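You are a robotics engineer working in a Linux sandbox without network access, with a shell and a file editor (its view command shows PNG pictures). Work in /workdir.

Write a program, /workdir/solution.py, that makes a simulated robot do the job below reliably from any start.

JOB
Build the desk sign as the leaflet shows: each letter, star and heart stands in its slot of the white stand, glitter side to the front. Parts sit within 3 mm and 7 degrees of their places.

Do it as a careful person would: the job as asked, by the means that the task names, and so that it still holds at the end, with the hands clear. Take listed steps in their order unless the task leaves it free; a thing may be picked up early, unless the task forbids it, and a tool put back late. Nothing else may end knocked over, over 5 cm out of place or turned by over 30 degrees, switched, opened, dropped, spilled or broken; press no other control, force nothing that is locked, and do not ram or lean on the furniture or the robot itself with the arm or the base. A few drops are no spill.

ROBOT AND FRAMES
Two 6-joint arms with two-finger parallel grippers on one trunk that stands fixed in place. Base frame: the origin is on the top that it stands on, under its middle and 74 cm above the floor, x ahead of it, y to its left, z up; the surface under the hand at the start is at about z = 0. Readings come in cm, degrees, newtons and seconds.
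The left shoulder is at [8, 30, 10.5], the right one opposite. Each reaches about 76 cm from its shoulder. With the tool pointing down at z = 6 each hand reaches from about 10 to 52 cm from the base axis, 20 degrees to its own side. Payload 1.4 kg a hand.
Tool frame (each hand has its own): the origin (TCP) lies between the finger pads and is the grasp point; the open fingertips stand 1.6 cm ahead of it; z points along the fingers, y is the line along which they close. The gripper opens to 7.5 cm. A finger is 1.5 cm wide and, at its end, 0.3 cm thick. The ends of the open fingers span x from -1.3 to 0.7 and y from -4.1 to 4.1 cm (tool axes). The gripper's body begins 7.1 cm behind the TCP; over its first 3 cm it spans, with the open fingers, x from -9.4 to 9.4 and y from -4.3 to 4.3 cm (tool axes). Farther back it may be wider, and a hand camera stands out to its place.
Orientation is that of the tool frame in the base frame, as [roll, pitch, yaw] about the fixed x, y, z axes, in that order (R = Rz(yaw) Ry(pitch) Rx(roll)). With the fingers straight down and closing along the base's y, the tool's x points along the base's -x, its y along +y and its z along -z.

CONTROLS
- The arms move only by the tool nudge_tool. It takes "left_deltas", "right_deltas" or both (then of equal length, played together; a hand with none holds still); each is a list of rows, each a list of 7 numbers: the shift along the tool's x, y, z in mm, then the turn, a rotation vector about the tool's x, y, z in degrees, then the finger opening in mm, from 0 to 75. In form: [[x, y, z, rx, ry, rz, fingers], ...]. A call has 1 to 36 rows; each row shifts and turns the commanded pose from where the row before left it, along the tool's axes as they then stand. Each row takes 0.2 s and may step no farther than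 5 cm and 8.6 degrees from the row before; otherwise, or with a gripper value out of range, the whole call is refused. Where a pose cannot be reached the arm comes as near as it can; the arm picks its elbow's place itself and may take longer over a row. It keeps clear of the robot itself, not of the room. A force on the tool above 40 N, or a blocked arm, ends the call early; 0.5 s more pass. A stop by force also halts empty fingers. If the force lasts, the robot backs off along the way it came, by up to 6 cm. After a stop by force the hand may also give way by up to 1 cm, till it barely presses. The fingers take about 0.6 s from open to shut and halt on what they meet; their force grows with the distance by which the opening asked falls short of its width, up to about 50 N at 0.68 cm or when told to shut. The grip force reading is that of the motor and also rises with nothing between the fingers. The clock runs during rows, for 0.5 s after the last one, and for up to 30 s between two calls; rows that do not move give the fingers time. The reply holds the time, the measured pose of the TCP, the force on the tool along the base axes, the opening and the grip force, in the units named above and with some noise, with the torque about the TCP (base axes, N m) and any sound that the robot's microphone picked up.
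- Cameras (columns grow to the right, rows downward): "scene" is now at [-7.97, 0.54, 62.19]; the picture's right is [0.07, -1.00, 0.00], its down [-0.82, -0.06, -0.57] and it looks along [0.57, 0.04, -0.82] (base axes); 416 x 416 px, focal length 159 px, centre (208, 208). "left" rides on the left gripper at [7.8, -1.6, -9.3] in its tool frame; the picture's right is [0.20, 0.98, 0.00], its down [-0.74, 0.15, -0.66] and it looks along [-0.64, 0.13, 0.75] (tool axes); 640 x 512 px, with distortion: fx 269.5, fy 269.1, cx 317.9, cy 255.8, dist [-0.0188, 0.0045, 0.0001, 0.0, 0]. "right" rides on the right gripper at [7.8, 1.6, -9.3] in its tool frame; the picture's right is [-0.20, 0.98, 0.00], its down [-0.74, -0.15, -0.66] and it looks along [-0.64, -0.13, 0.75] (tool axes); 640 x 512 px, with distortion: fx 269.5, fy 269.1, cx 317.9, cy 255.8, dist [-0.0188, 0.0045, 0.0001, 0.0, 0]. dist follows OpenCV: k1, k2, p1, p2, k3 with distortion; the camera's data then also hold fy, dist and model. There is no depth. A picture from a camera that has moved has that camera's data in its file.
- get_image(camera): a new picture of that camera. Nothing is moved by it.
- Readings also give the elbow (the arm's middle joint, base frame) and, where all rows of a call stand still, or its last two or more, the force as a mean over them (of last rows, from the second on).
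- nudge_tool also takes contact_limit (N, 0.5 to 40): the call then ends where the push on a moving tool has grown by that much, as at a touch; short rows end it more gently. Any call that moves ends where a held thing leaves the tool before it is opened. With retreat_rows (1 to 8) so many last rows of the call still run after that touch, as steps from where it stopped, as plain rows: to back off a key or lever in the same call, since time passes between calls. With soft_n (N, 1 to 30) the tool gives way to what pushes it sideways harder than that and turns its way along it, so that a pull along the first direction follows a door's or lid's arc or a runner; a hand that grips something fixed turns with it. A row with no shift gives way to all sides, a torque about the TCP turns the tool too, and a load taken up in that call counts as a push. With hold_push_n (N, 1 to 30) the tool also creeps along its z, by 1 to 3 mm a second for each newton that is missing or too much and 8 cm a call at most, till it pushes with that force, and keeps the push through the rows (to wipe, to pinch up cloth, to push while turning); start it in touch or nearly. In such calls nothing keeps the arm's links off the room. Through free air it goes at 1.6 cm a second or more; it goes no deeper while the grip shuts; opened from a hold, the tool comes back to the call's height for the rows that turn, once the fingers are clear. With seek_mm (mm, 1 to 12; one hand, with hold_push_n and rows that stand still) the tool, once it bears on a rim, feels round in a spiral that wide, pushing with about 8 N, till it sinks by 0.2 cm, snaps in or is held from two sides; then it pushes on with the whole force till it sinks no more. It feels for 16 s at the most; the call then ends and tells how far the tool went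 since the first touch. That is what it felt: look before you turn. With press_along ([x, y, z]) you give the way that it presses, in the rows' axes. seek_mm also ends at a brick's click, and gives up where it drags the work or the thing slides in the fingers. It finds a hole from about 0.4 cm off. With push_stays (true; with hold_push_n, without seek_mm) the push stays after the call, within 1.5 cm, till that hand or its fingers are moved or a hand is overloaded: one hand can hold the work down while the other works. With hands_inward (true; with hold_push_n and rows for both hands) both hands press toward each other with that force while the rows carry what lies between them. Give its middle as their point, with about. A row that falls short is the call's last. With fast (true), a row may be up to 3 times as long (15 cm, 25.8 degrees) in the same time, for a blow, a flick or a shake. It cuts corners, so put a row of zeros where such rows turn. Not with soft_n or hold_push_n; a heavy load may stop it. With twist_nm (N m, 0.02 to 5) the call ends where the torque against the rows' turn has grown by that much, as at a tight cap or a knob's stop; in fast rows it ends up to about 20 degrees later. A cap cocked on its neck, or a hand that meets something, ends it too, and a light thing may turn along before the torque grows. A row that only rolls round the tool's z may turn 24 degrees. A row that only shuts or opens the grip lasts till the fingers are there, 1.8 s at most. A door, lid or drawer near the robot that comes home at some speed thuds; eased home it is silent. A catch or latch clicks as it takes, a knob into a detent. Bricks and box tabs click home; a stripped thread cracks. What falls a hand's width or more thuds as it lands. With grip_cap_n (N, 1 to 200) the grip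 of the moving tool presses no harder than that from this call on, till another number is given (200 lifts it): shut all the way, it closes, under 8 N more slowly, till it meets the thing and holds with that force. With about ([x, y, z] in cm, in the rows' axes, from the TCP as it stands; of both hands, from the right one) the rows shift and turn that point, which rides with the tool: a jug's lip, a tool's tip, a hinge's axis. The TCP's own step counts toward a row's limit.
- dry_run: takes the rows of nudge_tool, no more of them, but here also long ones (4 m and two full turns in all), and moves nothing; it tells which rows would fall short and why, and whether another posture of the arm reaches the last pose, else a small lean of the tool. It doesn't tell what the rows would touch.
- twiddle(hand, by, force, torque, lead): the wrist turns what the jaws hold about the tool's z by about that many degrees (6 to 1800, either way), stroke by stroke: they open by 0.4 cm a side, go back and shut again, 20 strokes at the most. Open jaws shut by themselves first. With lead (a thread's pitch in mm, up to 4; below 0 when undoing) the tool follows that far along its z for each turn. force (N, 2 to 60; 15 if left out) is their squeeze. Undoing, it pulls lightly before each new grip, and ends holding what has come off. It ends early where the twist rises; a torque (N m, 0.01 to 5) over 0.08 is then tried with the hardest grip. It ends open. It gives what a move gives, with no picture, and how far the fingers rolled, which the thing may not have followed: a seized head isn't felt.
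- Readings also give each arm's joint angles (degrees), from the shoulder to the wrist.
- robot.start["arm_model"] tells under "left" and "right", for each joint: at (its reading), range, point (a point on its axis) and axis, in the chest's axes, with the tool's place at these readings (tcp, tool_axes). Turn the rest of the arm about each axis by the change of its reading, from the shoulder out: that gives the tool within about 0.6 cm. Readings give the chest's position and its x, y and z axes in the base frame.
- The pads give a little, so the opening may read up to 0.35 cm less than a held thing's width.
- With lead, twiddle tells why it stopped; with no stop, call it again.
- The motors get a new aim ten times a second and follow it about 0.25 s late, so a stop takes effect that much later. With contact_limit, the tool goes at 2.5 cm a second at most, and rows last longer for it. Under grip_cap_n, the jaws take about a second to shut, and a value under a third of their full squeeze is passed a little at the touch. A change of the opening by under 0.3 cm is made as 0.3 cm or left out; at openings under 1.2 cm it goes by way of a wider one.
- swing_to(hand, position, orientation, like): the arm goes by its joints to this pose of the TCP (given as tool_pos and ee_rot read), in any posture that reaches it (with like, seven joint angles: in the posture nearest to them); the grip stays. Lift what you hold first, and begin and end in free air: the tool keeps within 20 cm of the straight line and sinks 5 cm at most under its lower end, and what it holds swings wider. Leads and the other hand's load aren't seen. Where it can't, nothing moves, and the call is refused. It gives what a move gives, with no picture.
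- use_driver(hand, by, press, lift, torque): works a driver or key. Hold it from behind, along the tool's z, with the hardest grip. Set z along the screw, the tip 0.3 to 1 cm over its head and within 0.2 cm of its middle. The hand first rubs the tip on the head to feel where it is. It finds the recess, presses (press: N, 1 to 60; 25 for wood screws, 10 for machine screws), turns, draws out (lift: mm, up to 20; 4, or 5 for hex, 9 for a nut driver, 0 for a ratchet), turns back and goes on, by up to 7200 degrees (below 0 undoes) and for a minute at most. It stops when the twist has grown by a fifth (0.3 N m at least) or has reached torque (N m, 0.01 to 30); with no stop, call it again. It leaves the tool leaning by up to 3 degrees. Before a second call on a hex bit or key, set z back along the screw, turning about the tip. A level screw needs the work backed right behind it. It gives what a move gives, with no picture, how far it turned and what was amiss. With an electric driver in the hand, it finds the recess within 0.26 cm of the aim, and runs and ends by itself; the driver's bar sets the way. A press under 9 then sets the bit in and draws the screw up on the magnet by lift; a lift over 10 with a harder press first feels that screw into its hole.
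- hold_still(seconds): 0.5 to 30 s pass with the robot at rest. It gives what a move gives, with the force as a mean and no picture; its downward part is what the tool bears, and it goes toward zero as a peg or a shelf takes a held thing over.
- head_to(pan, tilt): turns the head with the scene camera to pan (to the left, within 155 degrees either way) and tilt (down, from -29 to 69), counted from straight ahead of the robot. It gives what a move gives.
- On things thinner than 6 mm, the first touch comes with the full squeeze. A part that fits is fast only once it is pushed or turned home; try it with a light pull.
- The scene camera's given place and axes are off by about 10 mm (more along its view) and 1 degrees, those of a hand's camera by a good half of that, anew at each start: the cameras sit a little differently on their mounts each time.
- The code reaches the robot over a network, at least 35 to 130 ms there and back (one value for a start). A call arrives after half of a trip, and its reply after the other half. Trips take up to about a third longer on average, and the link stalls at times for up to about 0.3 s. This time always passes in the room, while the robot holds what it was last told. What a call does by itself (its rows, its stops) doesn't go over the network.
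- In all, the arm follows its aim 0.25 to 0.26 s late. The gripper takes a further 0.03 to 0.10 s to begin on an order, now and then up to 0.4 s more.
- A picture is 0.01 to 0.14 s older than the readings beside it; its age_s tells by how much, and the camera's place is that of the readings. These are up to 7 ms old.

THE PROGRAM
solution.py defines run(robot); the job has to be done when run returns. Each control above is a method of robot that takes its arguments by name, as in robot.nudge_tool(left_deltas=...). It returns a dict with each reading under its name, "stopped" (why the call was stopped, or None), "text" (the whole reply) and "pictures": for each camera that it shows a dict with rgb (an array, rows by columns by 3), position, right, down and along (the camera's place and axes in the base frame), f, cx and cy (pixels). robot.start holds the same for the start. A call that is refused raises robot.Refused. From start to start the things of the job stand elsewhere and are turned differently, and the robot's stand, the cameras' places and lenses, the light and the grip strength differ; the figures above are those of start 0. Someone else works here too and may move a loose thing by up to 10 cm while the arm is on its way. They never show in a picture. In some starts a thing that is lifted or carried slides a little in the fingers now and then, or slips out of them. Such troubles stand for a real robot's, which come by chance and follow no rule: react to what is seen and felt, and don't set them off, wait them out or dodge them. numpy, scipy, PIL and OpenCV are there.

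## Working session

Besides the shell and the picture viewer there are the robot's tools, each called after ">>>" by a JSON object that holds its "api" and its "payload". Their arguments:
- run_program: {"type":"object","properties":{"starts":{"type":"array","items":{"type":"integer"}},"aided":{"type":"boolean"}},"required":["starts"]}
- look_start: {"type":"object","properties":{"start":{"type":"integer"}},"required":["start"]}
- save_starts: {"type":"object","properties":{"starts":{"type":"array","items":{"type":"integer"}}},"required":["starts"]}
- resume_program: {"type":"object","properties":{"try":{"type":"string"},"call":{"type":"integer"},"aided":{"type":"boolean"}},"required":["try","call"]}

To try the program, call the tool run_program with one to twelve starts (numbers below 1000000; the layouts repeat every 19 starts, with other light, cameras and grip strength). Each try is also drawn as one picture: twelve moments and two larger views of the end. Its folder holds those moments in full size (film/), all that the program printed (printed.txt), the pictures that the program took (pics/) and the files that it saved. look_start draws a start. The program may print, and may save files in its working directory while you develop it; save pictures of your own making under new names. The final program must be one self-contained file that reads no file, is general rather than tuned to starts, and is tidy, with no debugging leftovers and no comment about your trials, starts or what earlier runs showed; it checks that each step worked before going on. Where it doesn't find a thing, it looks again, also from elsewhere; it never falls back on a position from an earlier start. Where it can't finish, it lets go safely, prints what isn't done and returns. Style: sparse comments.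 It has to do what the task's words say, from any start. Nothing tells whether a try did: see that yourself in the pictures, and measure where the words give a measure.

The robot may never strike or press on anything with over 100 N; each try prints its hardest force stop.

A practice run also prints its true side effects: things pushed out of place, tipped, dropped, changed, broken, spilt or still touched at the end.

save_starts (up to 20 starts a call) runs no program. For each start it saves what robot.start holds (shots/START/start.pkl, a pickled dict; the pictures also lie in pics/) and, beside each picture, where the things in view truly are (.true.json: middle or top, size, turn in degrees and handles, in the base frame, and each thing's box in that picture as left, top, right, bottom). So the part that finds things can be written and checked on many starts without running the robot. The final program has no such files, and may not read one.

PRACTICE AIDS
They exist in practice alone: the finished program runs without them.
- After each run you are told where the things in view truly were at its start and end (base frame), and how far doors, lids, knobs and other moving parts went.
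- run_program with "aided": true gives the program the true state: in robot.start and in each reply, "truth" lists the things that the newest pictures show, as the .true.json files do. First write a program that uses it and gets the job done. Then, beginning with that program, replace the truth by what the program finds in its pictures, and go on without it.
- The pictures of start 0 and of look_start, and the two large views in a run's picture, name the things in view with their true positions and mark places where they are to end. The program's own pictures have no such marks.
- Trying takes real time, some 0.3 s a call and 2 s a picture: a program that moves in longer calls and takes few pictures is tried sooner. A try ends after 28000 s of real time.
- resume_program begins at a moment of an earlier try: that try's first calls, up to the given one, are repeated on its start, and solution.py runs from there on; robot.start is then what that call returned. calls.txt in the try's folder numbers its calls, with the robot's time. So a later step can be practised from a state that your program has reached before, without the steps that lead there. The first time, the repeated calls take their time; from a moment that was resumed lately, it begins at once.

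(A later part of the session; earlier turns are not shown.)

View /workdir/z.png

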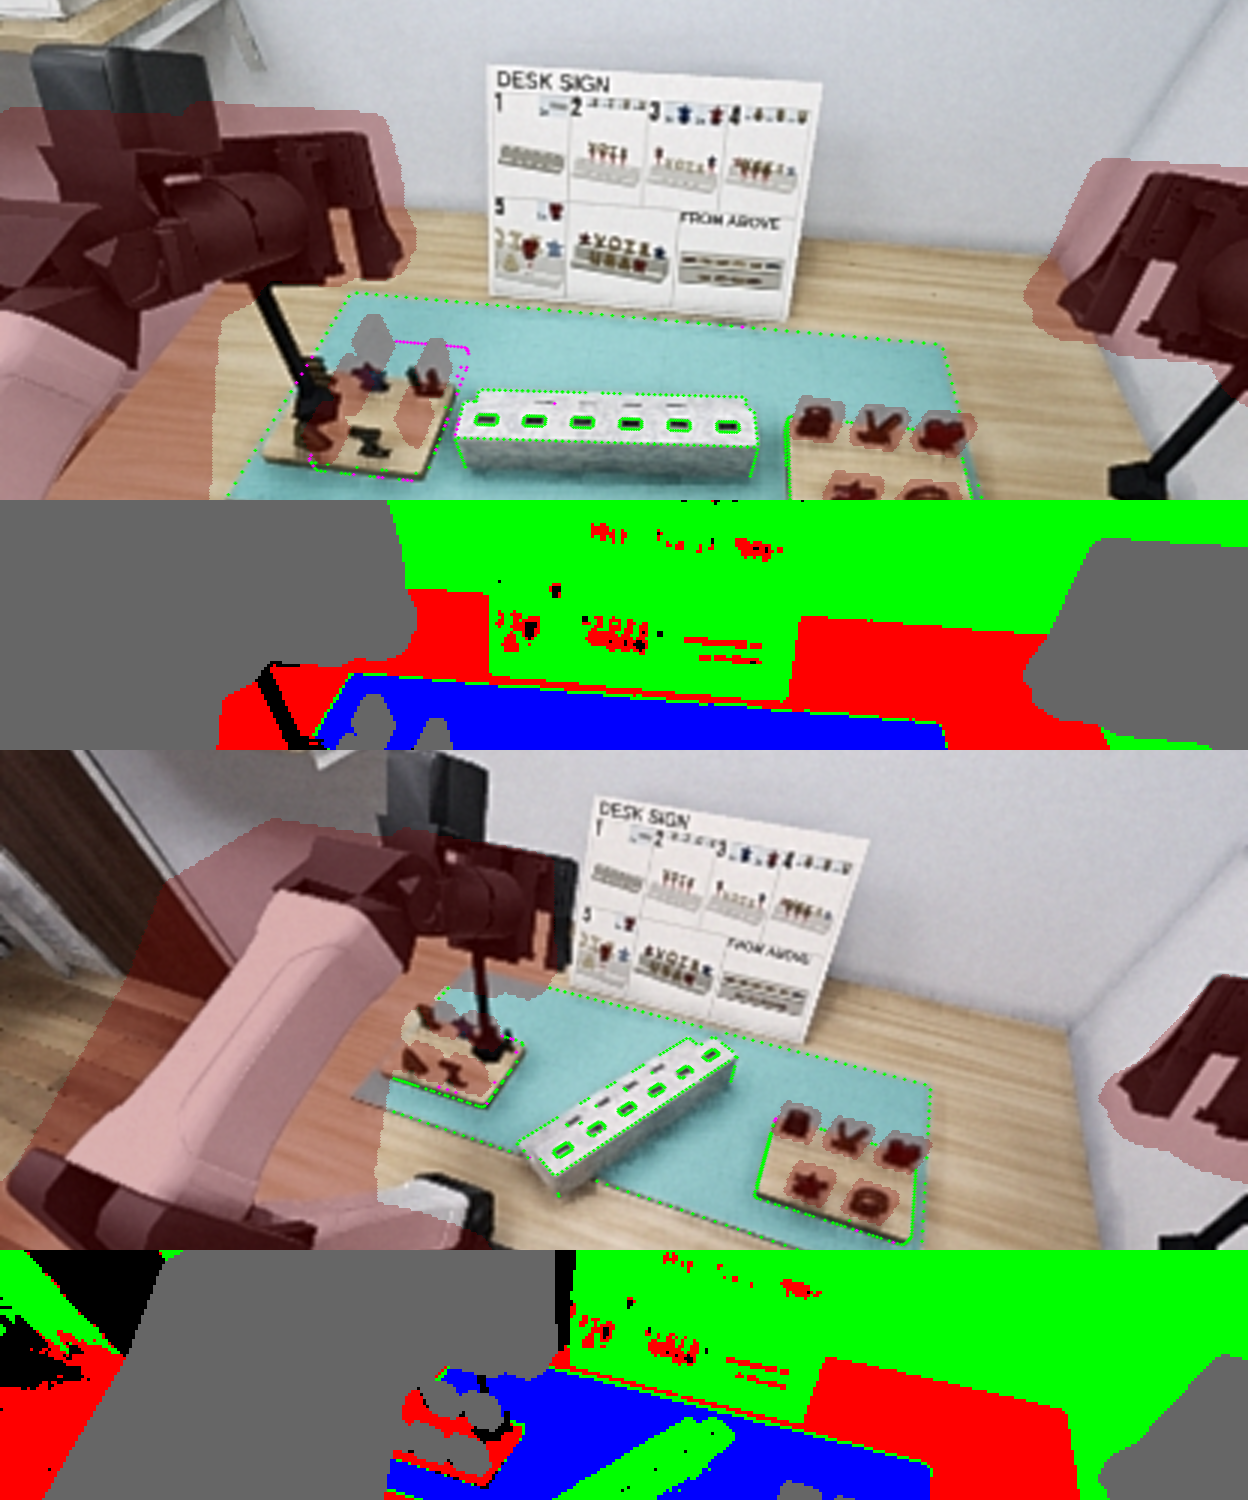

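```bash
cd /workdir && wc -l src/*.py dev/*.py && cat mk.sh && cat src/a_base.py src/b_shapes.py
```

```text
   154 src/a_base.py
   204 src/b_shapes.py
   230 src/c_vision.py
   206 src/d_filter.py
   118 src/e_hand.py
   214 src/f_world.py
   195 src/g_plan.py
   266 src/h_job.py
    15 dev/an2.py
    10 dev/col.py
    27 dev/e1.py
    19 dev/e2.py
    22 dev/e3.py
    16 dev/e4.py
    27 dev/e5.py
    35 dev/err.py
    33 dev/err2.py
    30 dev/err3.py
    11 dev/f3.py
     7 dev/f4.py
     9 dev/f5.py
    22 dev/f6.py
    22 dev/fing.py
    65 dev/fing2.py
    44 dev/fitstand.py
    13 dev/grid.py
    94 dev/hook.py
    30 dev/lib.py
    68 dev/mock.py
     1 dev/only.py
    51 dev/reach.py
    38 dev/rect.py
    22 dev/res.py
     9 dev/retake.py
     7 dev/retake2.py
    38 dev/rv.py
    23 dev/stat1.py
    10 dev/t1.py
    13 dev/t2.py
    14 dev/t3.py
    15 dev/t4.py
    10 dev/top.py
    34 dev/track.py
    31 dev/track2.py
    24 dev/vis0.py
    25 dev/x1.py
    24 dev/x2.py
    76 dev/xlib.py
  2671 total
#!/bin/bash
cd /workdir; if [ "$1" = final ]; then cat src/[a-y]_*.py > solution.py; else cat src/[a-y]_*.py dev/hook.py $1 > solution.py; fi; python -m py_compile solution.py; rm -rf __pycache__
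"""Builds the desk sign: moves each letter, star and heart from its holder into its slot.

Lengths are in cm and angles in radians, unless a name or a call says otherwise.
"""
import collections
import contextlib
import functools
import itertools

import cv2
import numpy as np
from scipy.optimize import linear_sum_assignment
from scipy.spatial.transform import Rotation

DEG = np.pi / 180
HANDS = ("left", "right")


# ---------------------------------------------------------------- poses

def turn(v):
    return cv2.Rodrigues(np.array(v, float))[0]


def turn_of(R):
    return Rotation.from_matrix(R[:3, :3]).as_rotvec()


def pose(p=(0, 0, 0), R=None):
    T = np.eye(4)
    T[:3, 3] = p
    if R is not None:
        T[:3, :3] = R
    return T


def step(v):
    return pose(v[:3], turn(v[3:6]))


def step_of(T):
    return np.r_[T[:3, 3], turn_of(T)]


def planar(x, y, z, yaw):
    return pose((x, y, z), turn((0, 0, yaw)))


def yaw_of(T):
    return np.arctan2(T[1, 0], T[0, 0])


def inv(T):
    return pose(-T[:3, :3].T @ T[:3, 3], T[:3, :3].T)


def adjoint(T):
    A = np.zeros((6, 6))
    A[:3, :3] = A[3:, 3:] = T[:3, :3]
    A[:3, 3:] = np.cross(T[:3, 3], T[:3, :3].T).T
    return A


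def apply(T, P):
    return np.asarray(P) @ T[:3, :3].T + T[:3, 3]


def unit(v):
    v = np.asarray(v, float)
    return v / (np.linalg.norm(v, axis=-1, keepdims=True) + 1e-12)


def frame(x, y, z, p):
    U, _, V = np.linalg.svd(np.array([x, y, z], float).T)
    return pose(p, U @ V)


def moved_spheres(T, S):
    return np.c_[apply(T, S[:, :3]), S[:, 3]]


def lifted(T, dz):
    return pose((0, 0, dz)) @ T


DOWN = np.diag([-1.0, 1, -1])


def tool_at(p, yaw=0.0, lean=0.0):
    """Fingers down; the camera looks toward yaw, and lean swings the fingertips that way."""
    return pose(p, turn((0, 0, yaw)) @ DOWN @ turn((0, -lean, 0)))


class Kinematics:
    """Joints: base yaw, shoulder, elbow, wrist pitch, wrist yaw, roll."""

    def __init__(self, start, hand):
        model = start["arm_model"][hand]
        point = np.array(model["point"]) + start["chest position"]
        axis = unit(model["axis"])
        tool = frame(*model["tool_axes"], np.add(model["tcp"], start["chest position"]))
        self.base = np.r_[point[0, :2], point[1, 2]]
        self.offset = np.linalg.norm((point[1] - point[0])[:2])
        upper, fore = point[3] - point[1], point[4] - point[3]
        self.upper, self.fore = np.linalg.norm(upper), np.linalg.norm(fore)
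        self.crank = model["at"][3] * DEG - np.arctan2(np.cross(upper, fore) @ axis[3], upper @ fore)
        wrist = point[6] + axis[6] * ((point[5] - point[6]) @ axis[6])
        self.link = np.linalg.norm(wrist - point[4])
        self.tip = -apply(inv(tool), wrist)
        span = np.array(model["range"])[[0, 1, 3, 4, 5, 6]]
        span[0] = np.abs(span[0]).min() * np.array([-1, 1])
        span[4] -= 90
        self.span = span * DEG

    def chain(self, q):
        """The tool's pose, and a point and the axis of each joint."""
        R = turn((0, 0, q[0]))
        across = R[:, 1]
        pitch = np.cumsum(q[1:4])
        out = [R @ (np.sin(a), 0, np.cos(a)) for a in (pitch[0], pitch[1] - self.crank, pitch[2])]
        shoulder = self.base + R[:, 0] * self.offset
        elbow = shoulder + self.upper * out[0]
        knuckle = elbow + self.fore * out[1]
        wrist = knuckle + self.link * out[2]
        bent = R @ turn((0, pitch[2], 0)) @ turn((q[4], 0, 0))
        R = bent @ turn((0, 0, q[5]))
        return (pose(wrist + R @ self.tip, R), np.array([self.base, shoulder, elbow, knuckle, wrist, wrist]),
                np.array([(0, 0, 1), across, across, across, bent[:, 0], bent[:, 2]]))

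    def forward(self, q):
        return self.chain(q)[0]

    def solve(self, T):
        """Joint angles for a tool pose, and how far they stay from their limits (below 0: out of reach)."""
        w = apply(T, -self.tip) - self.base
        yaw = np.arctan2(w[1], w[0])
        R = turn((0, 0, -yaw)) @ T[:3, :3]
        pitch = np.arctan2(R[0, 2], R[2, 2]) % (2 * np.pi)
        r = np.hypot(w[0], w[1]) - self.offset - self.link * np.sin(pitch)
        h = w[2] - self.link * np.cos(pitch)
        c = (r * r + h * h - self.upper ** 2 - self.fore ** 2) / (2 * self.upper * self.fore)
        bend = np.arccos(np.clip(c, -1, 1))
        shoulder = np.arctan2(r, h) - np.arctan2(self.fore * np.sin(bend), self.upper + self.fore * np.cos(bend))
        elbow = bend + self.crank
        q = np.array([yaw, shoulder, elbow, pitch - shoulder - elbow,
                      -np.arcsin(np.clip(R[1, 2], -1, 1)), np.arctan2(R[1, 0], R[1, 1])])
        spare = min((q - self.span[:, 0]).min(), (self.span[:, 1] - q).min(), (bend - 20 * DEG) / 2,
                    (np.hypot(w[0], w[1]) - 6) / 20)
        return q, spare - max(0.0, c - 1)

    def reaches(self, q):
        """Whether the robot, given the tool's pose, would take this posture."""
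        same, spare = self.solve(self.forward(q))
        return spare > 0 and np.allclose(same, q, atol=0.01)


# ---------------------------------------------------------------- shapes

# The parts are dark but glossy: seen at a slant their faces show SHEEN, nearly edge-on GLARE.
WALL, TABLE, MAT, WOOD, WOOD_SIDE, STONE, STONE_SIDE, GLARE, SHEEN, SLOT, SIDE, BACK, GOLD, RED, BLUE = range(15)
COLOURS = np.array([(190, 190, 190), (195, 168, 125), (112, 172, 170), (200, 172, 135), (125, 112, 82),
                    (178, 175, 178), (122, 128, 128), (165, 160, 150), (85, 85, 80), (62, 60, 60), (54, 52, 52),
                    (28, 23, 17), (52, 36, 10), (42, 9, 9), (24, 28, 56)], np.float32)
UPRIGHT = pose(R=turn((90 * DEG, 0, 0)))


def area(loop):
    return np.sum(loop[:, 0] * np.roll(loop[:, 1], -1) - loop[:, 1] * np.roll(loop[:, 0], -1)) / 2


def box(x0, x1, y0, y1):
    return np.array([(x0, y0), (x1, y0), (x1, y1), (x0, y1)], float)


def arc(x, y, rx, ry, start, end, n):
    a = np.linspace(start, end, n) * DEG
    return np.c_[x + rx * np.cos(a), y + ry * np.sin(a)]


class Solid:
    """Flat faces to draw, and points along the edges to look for in pictures."""

    def __init__(self, glossy=False):
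        self.faces, self.glossy = [], glossy
        self.edges = np.zeros((0, 5, 3))  # point, direction, normals of both faces, (outline only, 0, 0)

    def add_edge(self, a, b, n1, n2, gap, outline=False, trim=0.08):
        length = np.linalg.norm(b - a)
        n = max(1, round(length / gap))
        trim = min(trim, length / 4)
        along = trim + (np.arange(n) + 0.5) / n * (length - 2 * trim)
        d = (b - a) / length
        self.edges = np.concatenate([self.edges, [(a + t * d, d, n1, n2, (outline, 0, 0)) for t in along]])

    def add_prism(self, loops, lo, hi, T, caps, side, gap, top=None):
        up = T[:3, 2]
        rims = {lo: [], hi: []}
        for k, loop in enumerate(loops):
            loop = np.array(loop, float)
            if (area(loop) > 0) != (k == 0):
                loop = loop[::-1]
            low, high = (apply(T, np.c_[loop, np.full(len(loop), z)]) for z in (lo, hi))
            rims[lo].append(low)
            rims[hi].append(high)
            normals = unit(np.cross(np.roll(low, -1, 0) - low, up))
            for i, n in enumerate(normals):
                j = (i + 1) % len(loop)
                self.faces.append(([np.array([low[i], low[j], high[j], high[i]])], n,
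                                   top if top and n[2] > 0.9 else side))
                if gap:
                    self.add_edge(low[i], low[j], n, -up, gap)
                    self.add_edge(high[i], high[j], n, up, gap)
                    if np.cross(n, normals[j]) @ up > 0:
                        self.add_edge(low[j], high[j], n, normals[j], gap, outline=top is None)
        self.faces += [(rims[lo], -up, caps[0]), (rims[hi], up, caps[1])]
        return self

    def add_patch(self, loop, z, label, gap):
        rim, up = np.c_[loop, np.full(len(loop), z)], np.array([0, 0, 1.0])
        self.faces.append(([rim + 0.02 * up], up, label))
        for a, b in zip(rim, np.roll(rim, -1, 0)) if gap else ():
            self.add_edge(a, b, up, up, gap, trim=0.15)
        return self


BOARD_TOP, BOARD_SIZE = 0.8, (82.0, 34.0)
STAND_SIZE, STEP_TOP = (32.0, 9.8, 6.2), 2.2
SLOT_SIZE, SLOT_DEPTH = (2.35, 1.34), 1.2
STAND_SLOTS = ([((i - 2.5) * 5.2, 2.42, STAND_SIZE[2]) for i in range(6)]
               + [((i - 1.5) * 5.2, -2.72, STEP_TOP) for i in range(4)])
HOLDER_SIZE = (19.0, 13.0, 1.7)
HOLDER_SLOTS = [(x, 4.5, HOLDER_SIZE[2]) for x in (-6.8, 0, 6.8)] + [(x, -4.5, HOLDER_SIZE[2]) for x in (-3.6, 3.6)]
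THICKNESS = 1.2


def mirrored(half):
    half = np.array(half, float)
    return np.vstack([half, half[half[:, 0] > 0][::-1] * (-1, 1)])


# Parts are seen from the front, with the origin under the middle of the tab.
BAR = 1.6
FOOT = [(1.1, 0), (1.1, SLOT_DEPTH), (1.8, SLOT_DEPTH), (1.8, BAR)]
OUTLINES = {
    "star": [mirrored([(1.29, BAR), (1.02, 3.17), (2.12, 4.19), (0.6, 4.32), (0, 5.75)]),
             mirrored([(1.05, BAR), (0, 2.42)])],
    "heart": [mirrored([(0.53, BAR), (1.09, 2.16), (1.59, 2.76), (1.93, 3.39), (2.05, 4.07), (1.9, 4.74),
                        (1.58, 5.14), (1.08, 5.3), (0.53, 5.14), (0.22, 4.9), (0, 4.47)])],
    "A": [mirrored([(2.2, BAR), (0.44, 5.52)]), mirrored([(0.55, 3.2), (0, 4.53)]),
          mirrored([(1.22, BAR), (0.92, 2.45)])],
    "E": [[(1.33, BAR), (1.33, 2.42), (-0.46, 2.42), (-0.46, 3.24), (1.12, 3.24), (1.12, 3.98), (-0.46, 3.98),
           (-0.46, 4.77), (1.33, 4.77), (1.33, 5.52), (-1.35, 5.52), (-1.35, BAR)]],
    "O": [arc(0, 3.68, 2.11, 2.13, -70, 250, 19), arc(0, 3.7, 1.22, 1.26, 0, 337.5, 16)],
    "S": [[(0.95, BAR), (1.45, 2.05), (1.72, 2.64), (1.6, 3.2), (1.19, 3.64), (0.5, 3.97), (-0.19, 4.14),
           (-0.56, 4.32), (-0.65, 4.57), (-0.38, 4.8), (0.19, 4.87), (0.62, 4.76), (0.88, 4.45), (1.62, 4.76),
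           (1.38, 5.2), (0.88, 5.51), (0.19, 5.65), (-0.5, 5.6), (-1.12, 5.26), (-1.44, 4.76), (-1.44, 4.2),
           (-1.12, 3.76), (-0.56, 3.47), (0.12, 3.3), (0.62, 3.1), (0.9, 2.76), (0.62, 2.47), (0.06, 2.37),
           (-0.5, 2.45), (-0.85, 2.7), (-0.94, 2.95), (-1.69, 2.89), (-1.62, 2.32), (-1.25, 1.89), (-0.88, BAR)]],
    "T": [mirrored([(0.44, BAR), (0.44, 4.72), (1.65, 4.72), (1.65, 5.5)])],
    "U": [mirrored([(0.8, BAR), (1.3, 2.1), (1.57, 2.85), (1.57, 5.5), (0.78, 5.5), (0.78, 3.0), (0.55, 2.58),
                    (0, 2.41)])],
    "V": [mirrored([(0.5, BAR), (1.92, 5.52), (1.03, 5.52), (0, 2.8)])],
}


def slot_rim(x, y):
    return box(-1, 1, -1, 1) * SLOT_SIZE / 2 + (x, y)


def make_board():
    w, d = np.array(BOARD_SIZE) / 2
    solid = Solid().add_patch(box(-w - 25, w + 25, -d - 30, d + 8), -BOARD_TOP, TABLE, None)
    solid.add_prism([box(-w, w, -d, d)], -BOARD_TOP, 0, pose(), (MAT, MAT), WOOD_SIDE, 1.5)
    solid.edges = solid.edges[np.abs(solid.edges[:, 0, 2]) < 0.01]
    return solid


def make_stand():
    w, d, h = STAND_SIZE[0] / 2, STAND_SIZE[1] / 2, STAND_SIZE[2]
    profile = [(-d, 0), (d, 0), (d, h), (0, h), (0, STEP_TOP), (-d, STEP_TOP)]
    solid = Solid().add_prism([profile], -w, w, frame((0, 1, 0), (0, 0, 1), (1, 0, 0), (0, 0, 0)),
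                              (STONE_SIDE, STONE_SIDE), STONE_SIDE, 0.7, top=STONE)
    solid.edges = solid.edges[solid.edges[:, 0, 2] > 0.01]
    for x, y, z in STAND_SLOTS:
        solid.add_patch(slot_rim(x, y), z, SLOT, 0.3)
    return solid


def make_holder(r=0.6):
    w, d = HOLDER_SIZE[0] / 2 - r, HOLDER_SIZE[1] / 2 - r
    corners = [(w, d), (-w, d), (-w, -d), (w, -d)]
    rim = np.vstack([arc(x, y, r, r, 90 * i, 90 * i + 90, 4) for i, (x, y) in enumerate(corners)])
    solid = Solid().add_prism([rim], 0, HOLDER_SIZE[2], pose(), (WOOD, WOOD), WOOD_SIDE, 0.5)
    for x, y, z in HOLDER_SLOTS:
        solid.add_patch(slot_rim(x, y), z, SLOT, 0.3)
    return solid


def make_part(name):
    outline, *holes = OUTLINES[name.split()[-1]]
    colour = {"red star": RED, "heart": RED, "blue star": BLUE}.get(name, GOLD)
    loops = [np.vstack([mirrored(FOOT[::-1])[::-1], outline]), *holes]
    return Solid(glossy=True).add_prism(loops, -THICKNESS / 2, THICKNESS / 2, UPRIGHT, (BACK, colour), SIDE, 0.25)


class Gripper:
    """The shape of a hand in its tool frame. The two hands are mirror images."""

    TIP = [(0.78, 0.27, 1.68), (0.71, 0.01, 1.65), (-0.49, -0.02, 1.55), (-3.62, 0.12, -2.13)]
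    NEAR = [(0.76, 2.55, -6.01), (0.82, 2.51, -5.32), (0.78, 0.76, -1.09)]
    FAR = [(0.69, 2.44, -6.79), (0.82, 2.3, -4.79), (0.82, 0.73, -1.11)]
    PLATE = [(0.8, -3.01, -6.27), (0.89, -1.8, -6.3)]

    def __init__(self, hand):
        self.side = 1 if hand == "right" else -1

    def finger(self, points, width, sign):
        return (np.array(points, float) + (0, width / 2, 0)) * (1, sign * self.side, 1)

    def outline(self, width):
        """Edges of the wide-open fingers as the hand's own camera sees them."""
        P, D = [], []
        for sign, line in ((1, self.NEAR + self.TIP[:2]), (1, self.TIP[2:]), (-1, self.FAR + self.TIP), (-1, self.PLATE)):
            line = self.finger(line, width, sign)
            for a, b in zip(line, line[1:]):
                n = int(np.clip(np.linalg.norm(b - a) / 0.25, 2, 14))
                for t in np.linspace(0.15, 0.85, n) if n > 2 else (0.4, 0.6):
                    P.append(a + t * (b - a))
                    D.append(unit(b - a) * sign * self.side)
        return np.array(P), np.array(D), np.tile([1.0, 0, 0], (len(P), 1))

    def pieces(self, width):
        """Convex pieces that hold the whole hand."""
        def slab(*levels):
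            return [(x, y, z) for z, back, thick in levels for x in (0.8, back) for y in (0, thick)]
        finger = [slab((1.7, -0.55, 0.3), (-1, -2.7, 0.8)), slab((-1, -2.7, 0.8), (-4.7, -6, 2.45)),
                  slab((-4.7, -6, 2.45), (-6.2, -9.4, 2.6), (-7.3, -9.4, 2.6))]
        plate = [(x, y, z) for x in (0.8, -2) for y in (0, -3.7) for z in (-6.1, -7.4)]
        body = [(x, y, z) for x in (0.7, -9.4) for y in (-4.3, 4.3) for z in (-7, -10)]
        motor = [(x - 4.4, y, z) for x, y in arc(0, 0, 3.2, 3.2, 0, 315, 8) for z in (-10, -20)]
        return ([self.finger(p, width, s) for p in finger for s in (1, -1)]
                + [self.finger(plate, width, -1), np.array(body), np.array(motor)])

    @functools.cache
    def spheres(self, width):
        """Spheres (x, y, z, radius) that cover the hand; those of the fingers are mere points."""
        depth, back, thick = (-1.7, 1, 4.7, 6.2, 7.3), (-0.55, -2.7, -6, -9.4, -9.4), (0.3, 0.8, 2.45, 2.6, 2.6)
        S = [(x, y, -8.5, 1.5) for x in np.linspace(-8.2, -0.4, 5) for y in np.linspace(-3.1, 3.1, 4)]
        S += [(-4.4, 0, z, 3.5) for z in (-12, -15, -18)] + [(7.8, 1.6 * self.side, -9.3, 2), (4, self.side, -11, 2)]
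        for d in np.linspace(depth[0], depth[-1], 12):
            edge, t = np.interp(d, depth, back), np.interp(d, depth, thick)
            S += [(x, s * (width / 2 + y), -d, 0) for x in np.linspace(edge, 0.8, int((0.8 - edge) / 1.2) + 2)
                  for y in (0, t) for s in (1, -1)]
        return np.array(S)


def corners(centre, half):
    return centre + np.array(list(itertools.product((-1, 1), repeat=3))) * half
```

```bash
cd /workdir && cat src/c_vision.py src/d_filter.py
```

```text
# ---------------------------------------------------------------- pictures

TONES = np.array([[0.3, 1.2, 0], [0.5, -1.2, 1.2], [0.2, 0, -1.2]], np.float32)  # brightness, two hues
GLARE_SLANT, SHEEN_SLANT = 0.19, 0.3


def contrasts():
    """The step in tones across an edge between two labels; zero where it can't be relied on."""
    tones = COLOURS @ TONES
    tones[SLOT:] = tones[SIDE]
    table = (tones[:, None] - tones[None]) / (15 + (tones[:, None, :1] + tones[None, :, :1]) / 2)
    table[GLARE, :SLOT] = table[:SLOT, GLARE] = table[SHEEN] = table[:, SHEEN] = 0
    return table


CONTRAST = contrasts()


class View:
    """A picture, freed of distortion, with the pose of its camera."""

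    def __init__(self, picture):
        rgb = np.asarray(picture["rgb"], np.float32)
        self.size = rgb.shape[1::-1]
        self.f = picture["f"]
        self.coarseness = 1 if "dist" in picture else np.repeat((15, 6), 3)
        self.centre = np.array([picture["cx"], picture["cy"]]) - 0.5
        if "dist" in picture:
            K = np.array([[self.f, 0, self.centre[0]], [0, picture["fy"], self.centre[1]], [0, 0, 1]])
            square = K.copy()
            square[1, 1] = self.f
            maps = cv2.initUndistortRectifyMap(K, np.array(picture["dist"], float), None, square, self.size, cv2.CV_32FC1)
            rgb = np.clip(cv2.remap(rgb, *maps, cv2.INTER_CUBIC, borderMode=cv2.BORDER_REPLICATE), 0, 255)
        self.rgb = rgb
        self.tones = rgb @ TONES
        self.read = frame(picture["right"], picture["down"], picture["along"], picture["position"])
        self.T = self.read
        self.hues = self.tones[..., 1:] / (15 + self.tones[..., :1])
        self.blocked = np.zeros(rgb.shape[:2], np.uint8)

    def pixels(self, P):
        return P[..., :2] / np.maximum(P[..., 2:], 1e-3) * self.f + self.centre

    def inside(self, u, border=3):
        return ((u > border) & (u < np.array(self.size) - 1 - border)).all(-1)

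    def free(self, u):
        return self.inside(u) & (pick(self.blocked, u) == 0)

    def draw(self, bodies):
        """Labels, inverse depths and body numbers of (solid, pose in the camera) pairs."""
        w, h = self.size
        labels, owner = np.zeros((h, w), np.uint8), np.full((h, w), -1, np.int8)
        nearness = np.zeros((h, w), np.float32)
        xs, ys = (((np.arange(n) - c) / self.f).astype(np.float32) for n, c in zip(self.size, self.centre))
        for number, (solid, T) in enumerate(bodies):
            for loops, normal, label in solid.faces:
                n = T[:3, :3] @ normal
                offset = n @ apply(T, loops[0][0])
                if offset > -1e-3:
                    continue
                if solid.glossy:
                    slant = -offset / np.linalg.norm(apply(T, loops[0][0]))
                    label = GLARE if slant < GLARE_SLANT else SHEEN if slant < SHEEN_SLANT else label
                rims = [self.pixels(P) for P in (ahead(apply(T, loop)) for loop in loops) if len(P)]
                if not rims:
                    continue
                x0, y0 = np.maximum(np.floor(rims[0].min(0)), 0).astype(int)
                x1, y1 = np.minimum(np.ceil(rims[0].max(0)) + 1, self.size).astype(int)
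                if x0 >= x1 or y0 >= y1:
                    continue
                mask = np.zeros((y1 - y0, x1 - x0), np.uint8)
                cv2.fillPoly(mask, [np.round((u - (x0, y0)) * 16).astype(np.int32) for u in rims], 1, shift=4)
                a, b, c = (n / offset).astype(np.float32)
                near = np.minimum(a * xs[None, x0:x1] + (b * ys[y0:y1, None] + c),
                                  np.float32(1 / max(apply(T, loops[0])[:, 2].min(), 0.5)))
                won = (mask > 0) & (near > nearness[y0:y1, x0:x1])
                for target, value in ((nearness, near), (labels, label), (owner, number)):
                    np.copyto(target[y0:y1, x0:x1], value, where=won)
        return labels, nearness, owner

    def normals(self, P, D):
        t = unit(self.pixels(P + 0.01 * D) - self.pixels(P))
        return np.stack([-t[..., 1], t[..., 0]], -1)

    def edges(self, bodies, border=3):
        """For each body, its edge points that should show: point, direction and expected contrast."""
        labels, nearness, _ = self.draw(bodies)
        farthest = 1 / np.maximum(cv2.erode(nearness, np.ones((3, 3), np.uint8)), 1e-4)
        found = []
        for solid, T in bodies:
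            E = solid.edges
            P, D = apply(T, E[:, 0]), E[:, 1] @ T[:3, :3].T
            less, more = np.sort([-np.sum(E[:, k] @ T[:3, :3].T * unit(P), 1) for k in (2, 3)], 0)
            shows = (more > SHEEN_SLANT) & (less < GLARE_SLANT) if solid.glossy else (more > 0) & (less * E[:, 4, 0] <= 0)
            u, n = self.pixels(P), self.normals(P, D)
            sides = [pick(labels, u + s * n) for s in (1.6, -1.6, 2.8, -2.8)]
            contrast, wider = CONTRAST[sides[0], sides[1]], CONTRAST[sides[2], sides[3]]
            size = np.linalg.norm(contrast, axis=1)
            keep = (shows & (P[:, 2] > 1) & self.inside(u, border) & (P[:, 2] < pick(farthest, u) + 0.15)
                    & (size > 0.3) & (np.linalg.norm(wider - contrast, axis=1) < 0.4 * size) & (pick(self.blocked, u) == 0))
            found.append((E[keep, 0], E[keep, 1], contrast[keep]))
        return found

    def match(self, P, D, contrast, reach):
        """Looks across each edge point for the expected contrast: where it lies, and how clear it is."""
        u, n = self.pixels(P), self.normals(P, D)
        s = np.arange(-2 * reach - 3, 2 * reach + 4) / 2
        line = u[:, None] + s[:, None] * n[:, None]
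        along = n[:, None, ::-1] * (1, -1)
        tones = sum(sample(self.tones, line + k * along) for k in (-1, 0, 1)) / 3
        change = (tones[:, 4:] - tones[:, :-4]) / (15 + tones[:, :, 0].mean(1))[:, None, None]
        size = np.linalg.norm(contrast, axis=1)
        gain = np.einsum("nsk,nk->ns", change, unit(contrast))
        s = s[2:-2]
        peak = (gain[:, 1:-1] >= gain[:, 2:]) & (gain[:, 1:-1] > gain[:, :-2]) & self.free(line[:, 3:-3])
        peak &= gain[:, 1:-1] > 0.55 * np.linalg.norm(change[:, 1:-1], axis=2)
        merit = np.minimum(gain[:, 1:-1] / size[:, None], 0.8) * peak
        best = (merit * np.exp(-0.5 * (s[1:-1] / reach) ** 2)).argmax(1)
        rows = np.arange(len(u))
        a, b, c = (gain[rows, best + k] for k in range(3))
        shift = s[best + 1] + np.clip(0.25 * (a - c) / np.minimum(a - 2 * b + c, -1e-6), -0.25, 0.25)
        clear = np.clip((merit[rows, best] - 0.12) / 0.3, 0, 1) * np.minimum(size / 0.7, 1)
        return u + shift[:, None] * n, n, clear * self.free(u)

    def agreement(self, edges, poses, width):
        """How well the picture's contrast, taken that wide, bears out the edges at each of many poses."""
        P, D, contrast = edges
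        P, D = np.einsum("hij,nj->hni", poses[:, :3, :3], P) + poses[:, None, :3, 3], np.einsum("hij,nj->hni", poses[:, :3, :3], D)
        u, n = self.pixels(P), self.normals(P, D)
        soft = cv2.GaussianBlur(self.tones, (0, 0), width / 2.5)
        a, b = sample(soft, u + width * n), sample(soft, u - width * n)
        gain = np.sum((a - b) / (15 + (a[..., :1] + b[..., :1]) / 2) * contrast, -1) / np.sum(contrast ** 2, -1)
        seen = self.free(u + width * n) & self.free(u - width * n)
        return np.where(seen, np.clip(gain, -0.4, 0.8), 0.25).mean(1)


def ahead(P, near=0.5):
    """The piece of a polygon that lies before the camera."""
    if P[:, 2].min() > near:
        return P
    kept = []
    for a, b in zip(P, np.roll(P, -1, 0)):
        if a[2] > near:
            kept.append(a)
        if (a[2] > near) != (b[2] > near):
            kept.append(a + (b - a) * (near - a[2]) / (b[2] - a[2]))
    return np.array(kept)


def pick(image, u):
    x, y = (np.clip(u[..., k] + 0.5, 0, image.shape[1 - k] - 1).astype(int) for k in (0, 1))
    return image[y, x]


def sample(image, u):
    u = np.clip(u, -10, 5000).astype(np.float32)
    return cv2.remap(image, u[..., 0], u[..., 1], cv2.INTER_LINEAR, borderMode=cv2.BORDER_REPLICATE)


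def steps(v):
    T = np.tile(np.eye(4), (len(v), 1, 1))
    T[:, :3, :3], T[:, :3, 3] = Rotation.from_rotvec(v[:, 3:]).as_matrix(), v[:, :3]
    return T


def search(view, edges, T, spread, widths, count=900):
    """A wide search for a body's pose in the camera; spread is the covariance of a step in its own frame."""
    rng = np.random.default_rng(0)
    chosen = rng.permutation(len(edges[0]))[:260]
    edges = [e[chosen] for e in edges]
    stiffness = np.linalg.inv(spread + 1e-10 * np.eye(6))
    mean, cov = np.zeros(6), spread
    for width in widths:
        v = rng.multivariate_normal(mean, cov, count, method="eigh")
        v[0] = mean
        score = view.agreement(edges, T @ steps(v), width) - 0.003 * np.sum(v @ stiffness * v, 1)
        best = v[np.argsort(-score)[:count // 30]]
        mean, cov = best[:count // 90].mean(0), 1.5 * np.cov(best.T) + 0.002 * spread
    T = T @ step(mean)
    return T, view.agreement(edges, T[None], widths[-1])[0]


def block(view, pieces, margin):
    """Marks the pixels that convex pieces, given in the camera's frame, may cover."""
    mask = np.zeros_like(view.blocked)
    for P in pieces:
        front, back = P[P[:, 2] > 0.5], P[P[:, 2] <= 0.5]
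        cuts = [a + (b - a) * (a[2] - 0.5) / (a[2] - b[2]) for a in front for b in back]
        if len(front):
            u = view.pixels(np.vstack([front, *cuts]))
            cv2.fillConvexPoly(mask, cv2.convexHull(np.round(u).astype(np.int32)), 1)
    view.blocked |= cv2.dilate(mask, cv2.getStructuringElement(cv2.MORPH_ELLIPSE, (2 * margin + 1,) * 2))


def materials(view):
    """How much each pixel looks like the mat, the holders' wood and the stand's stone."""
    bright = (view.tones[..., 0] > 70) & (view.blocked == 0)
    mat = bright & (view.hues[..., 0] < min(-0.15, np.percentile(view.hues[bright, 0], 1) + 0.12))
    hues = view.hues - (np.median(view.hues[mat], 0) - (-0.32, 0.01) if mat.sum() > 200 else 0)
    distance = np.linalg.norm(hues[:, :, None] - np.float32([(-0.32, 0.01), (0.12, 0.19), (0, 0)]), axis=3)
    maps = ((distance == distance.min(2, keepdims=True)) & bright[..., None]).astype(np.float32)
    maps[view.blocked > 0] = 0.4
    return {MAT: maps[..., 0], WOOD: maps[..., 1], STONE: maps[..., 2]}


GROUND = np.stack(np.meshgrid(np.arange(-10, 90, 0.75), np.arange(-80, 90, 0.75), indexing="ij"), -1)


def from_above(view, image, z):
    P = apply(inv(view.T), np.dstack([GROUND, np.full(GROUND.shape[:2], z)]))
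    u = view.pixels(P)
    return np.where(view.inside(u) & (P[..., 2] > 1), sample(image, u), 0.4).astype(np.float32)


def best_rectangle(inside, around, size, allowed):
    """The place and turn at which a rectangle best covers one map and is framed by another."""
    reach = int(np.hypot(*size) / 1.5) + 5
    grid = np.stack(np.meshgrid(*[np.arange(-reach, reach + 1) * 0.75] * 2, indexing="ij"), -1)
    best = (-np.inf, None)
    for yaw in np.arange(-180, 0, 3) * DEG:
        out = (np.abs(grid @ turn((0, 0, yaw))[:2, :2]) - np.divide(size, 2)).max(2)
        core, ring = np.clip(0.5 - out, 0, 1), np.clip(1.5 - np.abs(out - 1.5), 0, 1)
        score = sum(cv2.filter2D(m, -1, np.float32(k / k.sum())) for m, k in ((inside, core), (around, ring)))
        at = np.unravel_index(np.where(allowed, score, -1).argmax(), score.shape)
        if score[at] > best[0]:
            best = score[at], planar(*GROUND[at], BOARD_TOP, yaw)
    return best


# ---------------------------------------------------------------- uncertain poses

def spread(shift, angle):
    """Standard deviations of a pose, from cm and degrees, each one number or three."""
    return np.r_[np.ones(3) * shift, np.ones(3) * angle * DEG]


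class Link:
    """An uncertain pose on a parent link (None: the base frame)."""

    def __init__(self, model, parent, T, sigma):
        self.model, self.parent, self.T = model, parent, T
        self.index = model.add(self, sigma)

    def pose(self):
        return self.T if self.parent is None else self.parent.pose() @ self.T

    def moved(self, T, v):
        return T @ step(v)

    def twists(self):
        """The twist in the base frame that each of the model's unknowns gives this link."""
        J = np.zeros((6, len(self.model.cov))) if self.parent is None else self.parent.twists()
        J[:, self.index] += adjoint(self.pose())
        return J

    def sigma(self):
        return np.sqrt(np.diag(self.model.cov)[self.index])

    def doubt(self, sigma, about=(0, 0, 0)):
        A = adjoint(pose(about)) * sigma
        self.model.cov[self.index, self.index] += A @ A.T

    def place(self, parent, T, sigma):
        self.parent, self.T = parent, T
        self.model.cov[self.index] = self.model.cov[:, self.index] = 0
        self.doubt(sigma)

    def hand_to(self, parent):
        A = np.eye(len(self.model.cov))
        self.T, A[self.index] = self.model.between(parent, self)
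        self.parent, self.model.cov = parent, A @ self.model.cov @ A.T

    def expect(self, T, sigma):
        """Takes in that the pose on the parent is about T."""
        model, H = self.model, np.diag(sigma ** -2)
        term = np.eye(len(model.cov))[self.index], H, H @ step_of(inv(self.T) @ T)
        model.cov = model.solve(model.save(), np.zeros(len(model.cov)), [term])[1]


class Offsets(Link):
    def moved(self, T, v):
        return T + v


class Joints(Offsets):
    """An arm whose true angles differ from the read ones by a steady part and by play."""

    STEADY = np.array([1.5, 0.8, 1.0, 2.5, 2.5, 2.2]) * DEG
    PLAY = np.array([0.17, 0.08, 0.12, 0.2, 0.25, 0.2]) * DEG

    def __init__(self, model, kinematics, read):
        foot = Link(model, None, pose(kinematics.base), spread((1.3, 0.5, 0.5), (0.4, 0.8, 0)))
        super().__init__(model, foot, np.zeros(6), self.PLAY)
        self.steady = Offsets(model, None, np.zeros(6), self.STEADY)
        self.kinematics, self.read = kinematics, read

    def offsets(self):
        return self.T + self.steady.T

    def mount(self):
        return self.parent.T @ pose(-self.kinematics.base)

    def pose(self):
        return self.mount() @ self.kinematics.forward(self.read + self.offsets())

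    def twists(self):
        _, points, axes = self.kinematics.chain(self.read + self.offsets())
        J = self.parent.twists()
        J[:, self.index] = J[:, self.steady.index] = adjoint(self.mount()) @ np.vstack([np.cross(points, axes).T, axes.T])
        return J

    def fade(self, travel):
        keep = np.exp(-(travel + 0.1 * travel.max()) / (12 * DEG))
        self.T = self.T * keep
        self.model.cov[self.index] *= keep[:, None]
        self.model.cov[:, self.index] *= keep
        self.doubt(self.PLAY * np.sqrt(1 - keep ** 2))


class Model:
    """A Kalman filter over all links, fed with the edges of their solids in pictures."""

    PIXEL = 0.6
    FLOOR = spread(0.015, 0.08)

    def __init__(self):
        self.links, self.cov = [], np.zeros((0, 0))

    def add(self, link, sigma):
        self.links.append(link)
        self.cov = np.pad(self.cov, (0, 6))
        self.cov[-6:, -6:] = np.diag(sigma ** 2)
        return slice(len(self.cov) - 6, len(self.cov))

    def save(self):
        return [link.T for link in self.links], self.cov.copy()

    def restore(self, saved, change=None):
        for link, T in zip(self.links, saved[0]):
            link.T = T if change is None else link.moved(T, change[link.index])
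        self.cov = saved[1].copy()

    def between(self, camera, body):
        """A body's pose in the camera, and its steps in its own frame for each unknown."""
        T = body.pose()
        return inv(camera.pose()) @ T, adjoint(inv(T)) @ (body.twists() - camera.twists())

    def uncertainty(self, camera, body):
        J = self.between(camera, body)[1]
        return J @ self.cov @ J.T

    def solve(self, prior, change, terms, floor=FLOOR):
        """One Gauss-Newton step; each term is a body's Jacobian, information and pull, trusted down to floor."""
        A, b = np.zeros_like(prior[1]), np.zeros(len(change))
        for J, H, g in terms:
            ease = np.linalg.inv(np.eye(6) + H * floor ** 2)
            A += J.T @ ease @ H @ J
            b += J.T @ ease @ g
        cov = np.linalg.solve(np.eye(len(b)) + prior[1] @ A, prior[1])
        change = cov @ (b + A @ change)
        self.restore(prior, change)
        return change, (cov + cov.T) / 2

    def lock(self, view, camera, groups):
        """Searches in turn for each rigid group of edges that may lie far off. Gives a first guess for fit."""
        prior = self.save()
        change, cov, found = np.zeros(len(self.cov)), self.cov, []
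        for body, edges in groups.items():
            T, J = self.between(camera, body)
            rows = slopes(view, T, edges[0], view.normals(apply(T, edges[0]), edges[1] @ T[:3, :3].T))
            doubt = J @ cov @ J.T
            blur = np.sqrt(np.mean(np.sum(rows @ doubt * rows, 1)))
            if blur < 2.2:
                continue
            widths = [w for w in (20, 14, 10, 7, 5, 3.5, 2.5, 2) if w < 1.3 * blur]
            best, score = search(view, edges, T, 1.5 * doubt, widths)
            if score > 0.3:
                found.append((body, best, rows.T @ rows * 15 / len(rows)))
                for _ in range(3):
                    terms = []
                    for other, wanted, H in found:
                        T, J = self.between(camera, other)
                        terms.append((J, H, H @ step_of(inv(T) @ wanted)))
                    change, cov = self.solve(prior, change, terms)
        self.restore(prior)
        return change

    def fit(self, view, camera, find_edges, change, reaches=(5, 3, 2)):
        """Takes in a picture. Gives for each body how many edge points were due and what share was found."""
        prior = self.save()
        self.restore(prior, change)
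        for reach in reaches:
            edges = find_edges()
            matches = self.match(view, camera, edges, reach)
            for _ in range(3):
                terms = []
                for body, (u, n, clear) in matches.items():
                    T, J = self.between(camera, body)
                    miss = np.sum((u - view.pixels(apply(T, edges[body][0]))) * n, 1)
                    rows = slopes(view, T, edges[body][0], n)
                    weight = clear / (1 + (miss / (0.4 * reach)) ** 2) ** 2 / self.PIXEL ** 2
                    terms.append((J, rows.T @ (rows * weight[:, None]), rows.T @ (weight * miss)))
                change, cov = self.solve(prior, change, terms, self.FLOOR * view.coarseness)
        self.cov = cov
        return self.support(view, camera, edges)

    def match(self, view, camera, edges, reach):
        found, back = {}, inv(camera.pose())
        for body, (P, D, contrast) in edges.items():
            T = back @ body.pose()
            found[body] = view.match(apply(T, P), D @ T[:3, :3].T, contrast, reach)
        return found

    def support(self, view, camera, edges):
        shares = {}
        for body, (u, n, clear) in self.match(view, camera, edges, 2).items():
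            due = view.pixels(apply(inv(camera.pose()) @ body.pose(), edges[body][0]))
            weight = view.free(due) * np.minimum(np.linalg.norm(edges[body][2], axis=1), 1) ** 2
            hit = (np.abs(np.sum((u - due) * n, 1)) < 1.2) & (clear > 0.1)
            way = np.abs(edges[body][1]).argmax(1)
            ways = [w @ hit / w.sum() + 0.2 for w in (weight * (way == k) for k in range(3)) if w.sum() > 15]
            shares[body] = Support(weight.sum(), min([weight @ hit / max(weight.sum(), 1e-6), *ways]))
        return shares


Support = collections.namedtuple("Support", "due share")


def slopes(view, T, P, n):
    """How far a body's points move along image directions n for each step of its pose."""
    Q = apply(T, P)
    g = np.c_[n, -np.sum(n * Q[:, :2], 1) / Q[:, 2]] * view.f / Q[:, 2:] @ T[:3, :3]
    return np.c_[g, np.cross(P, g)]
```

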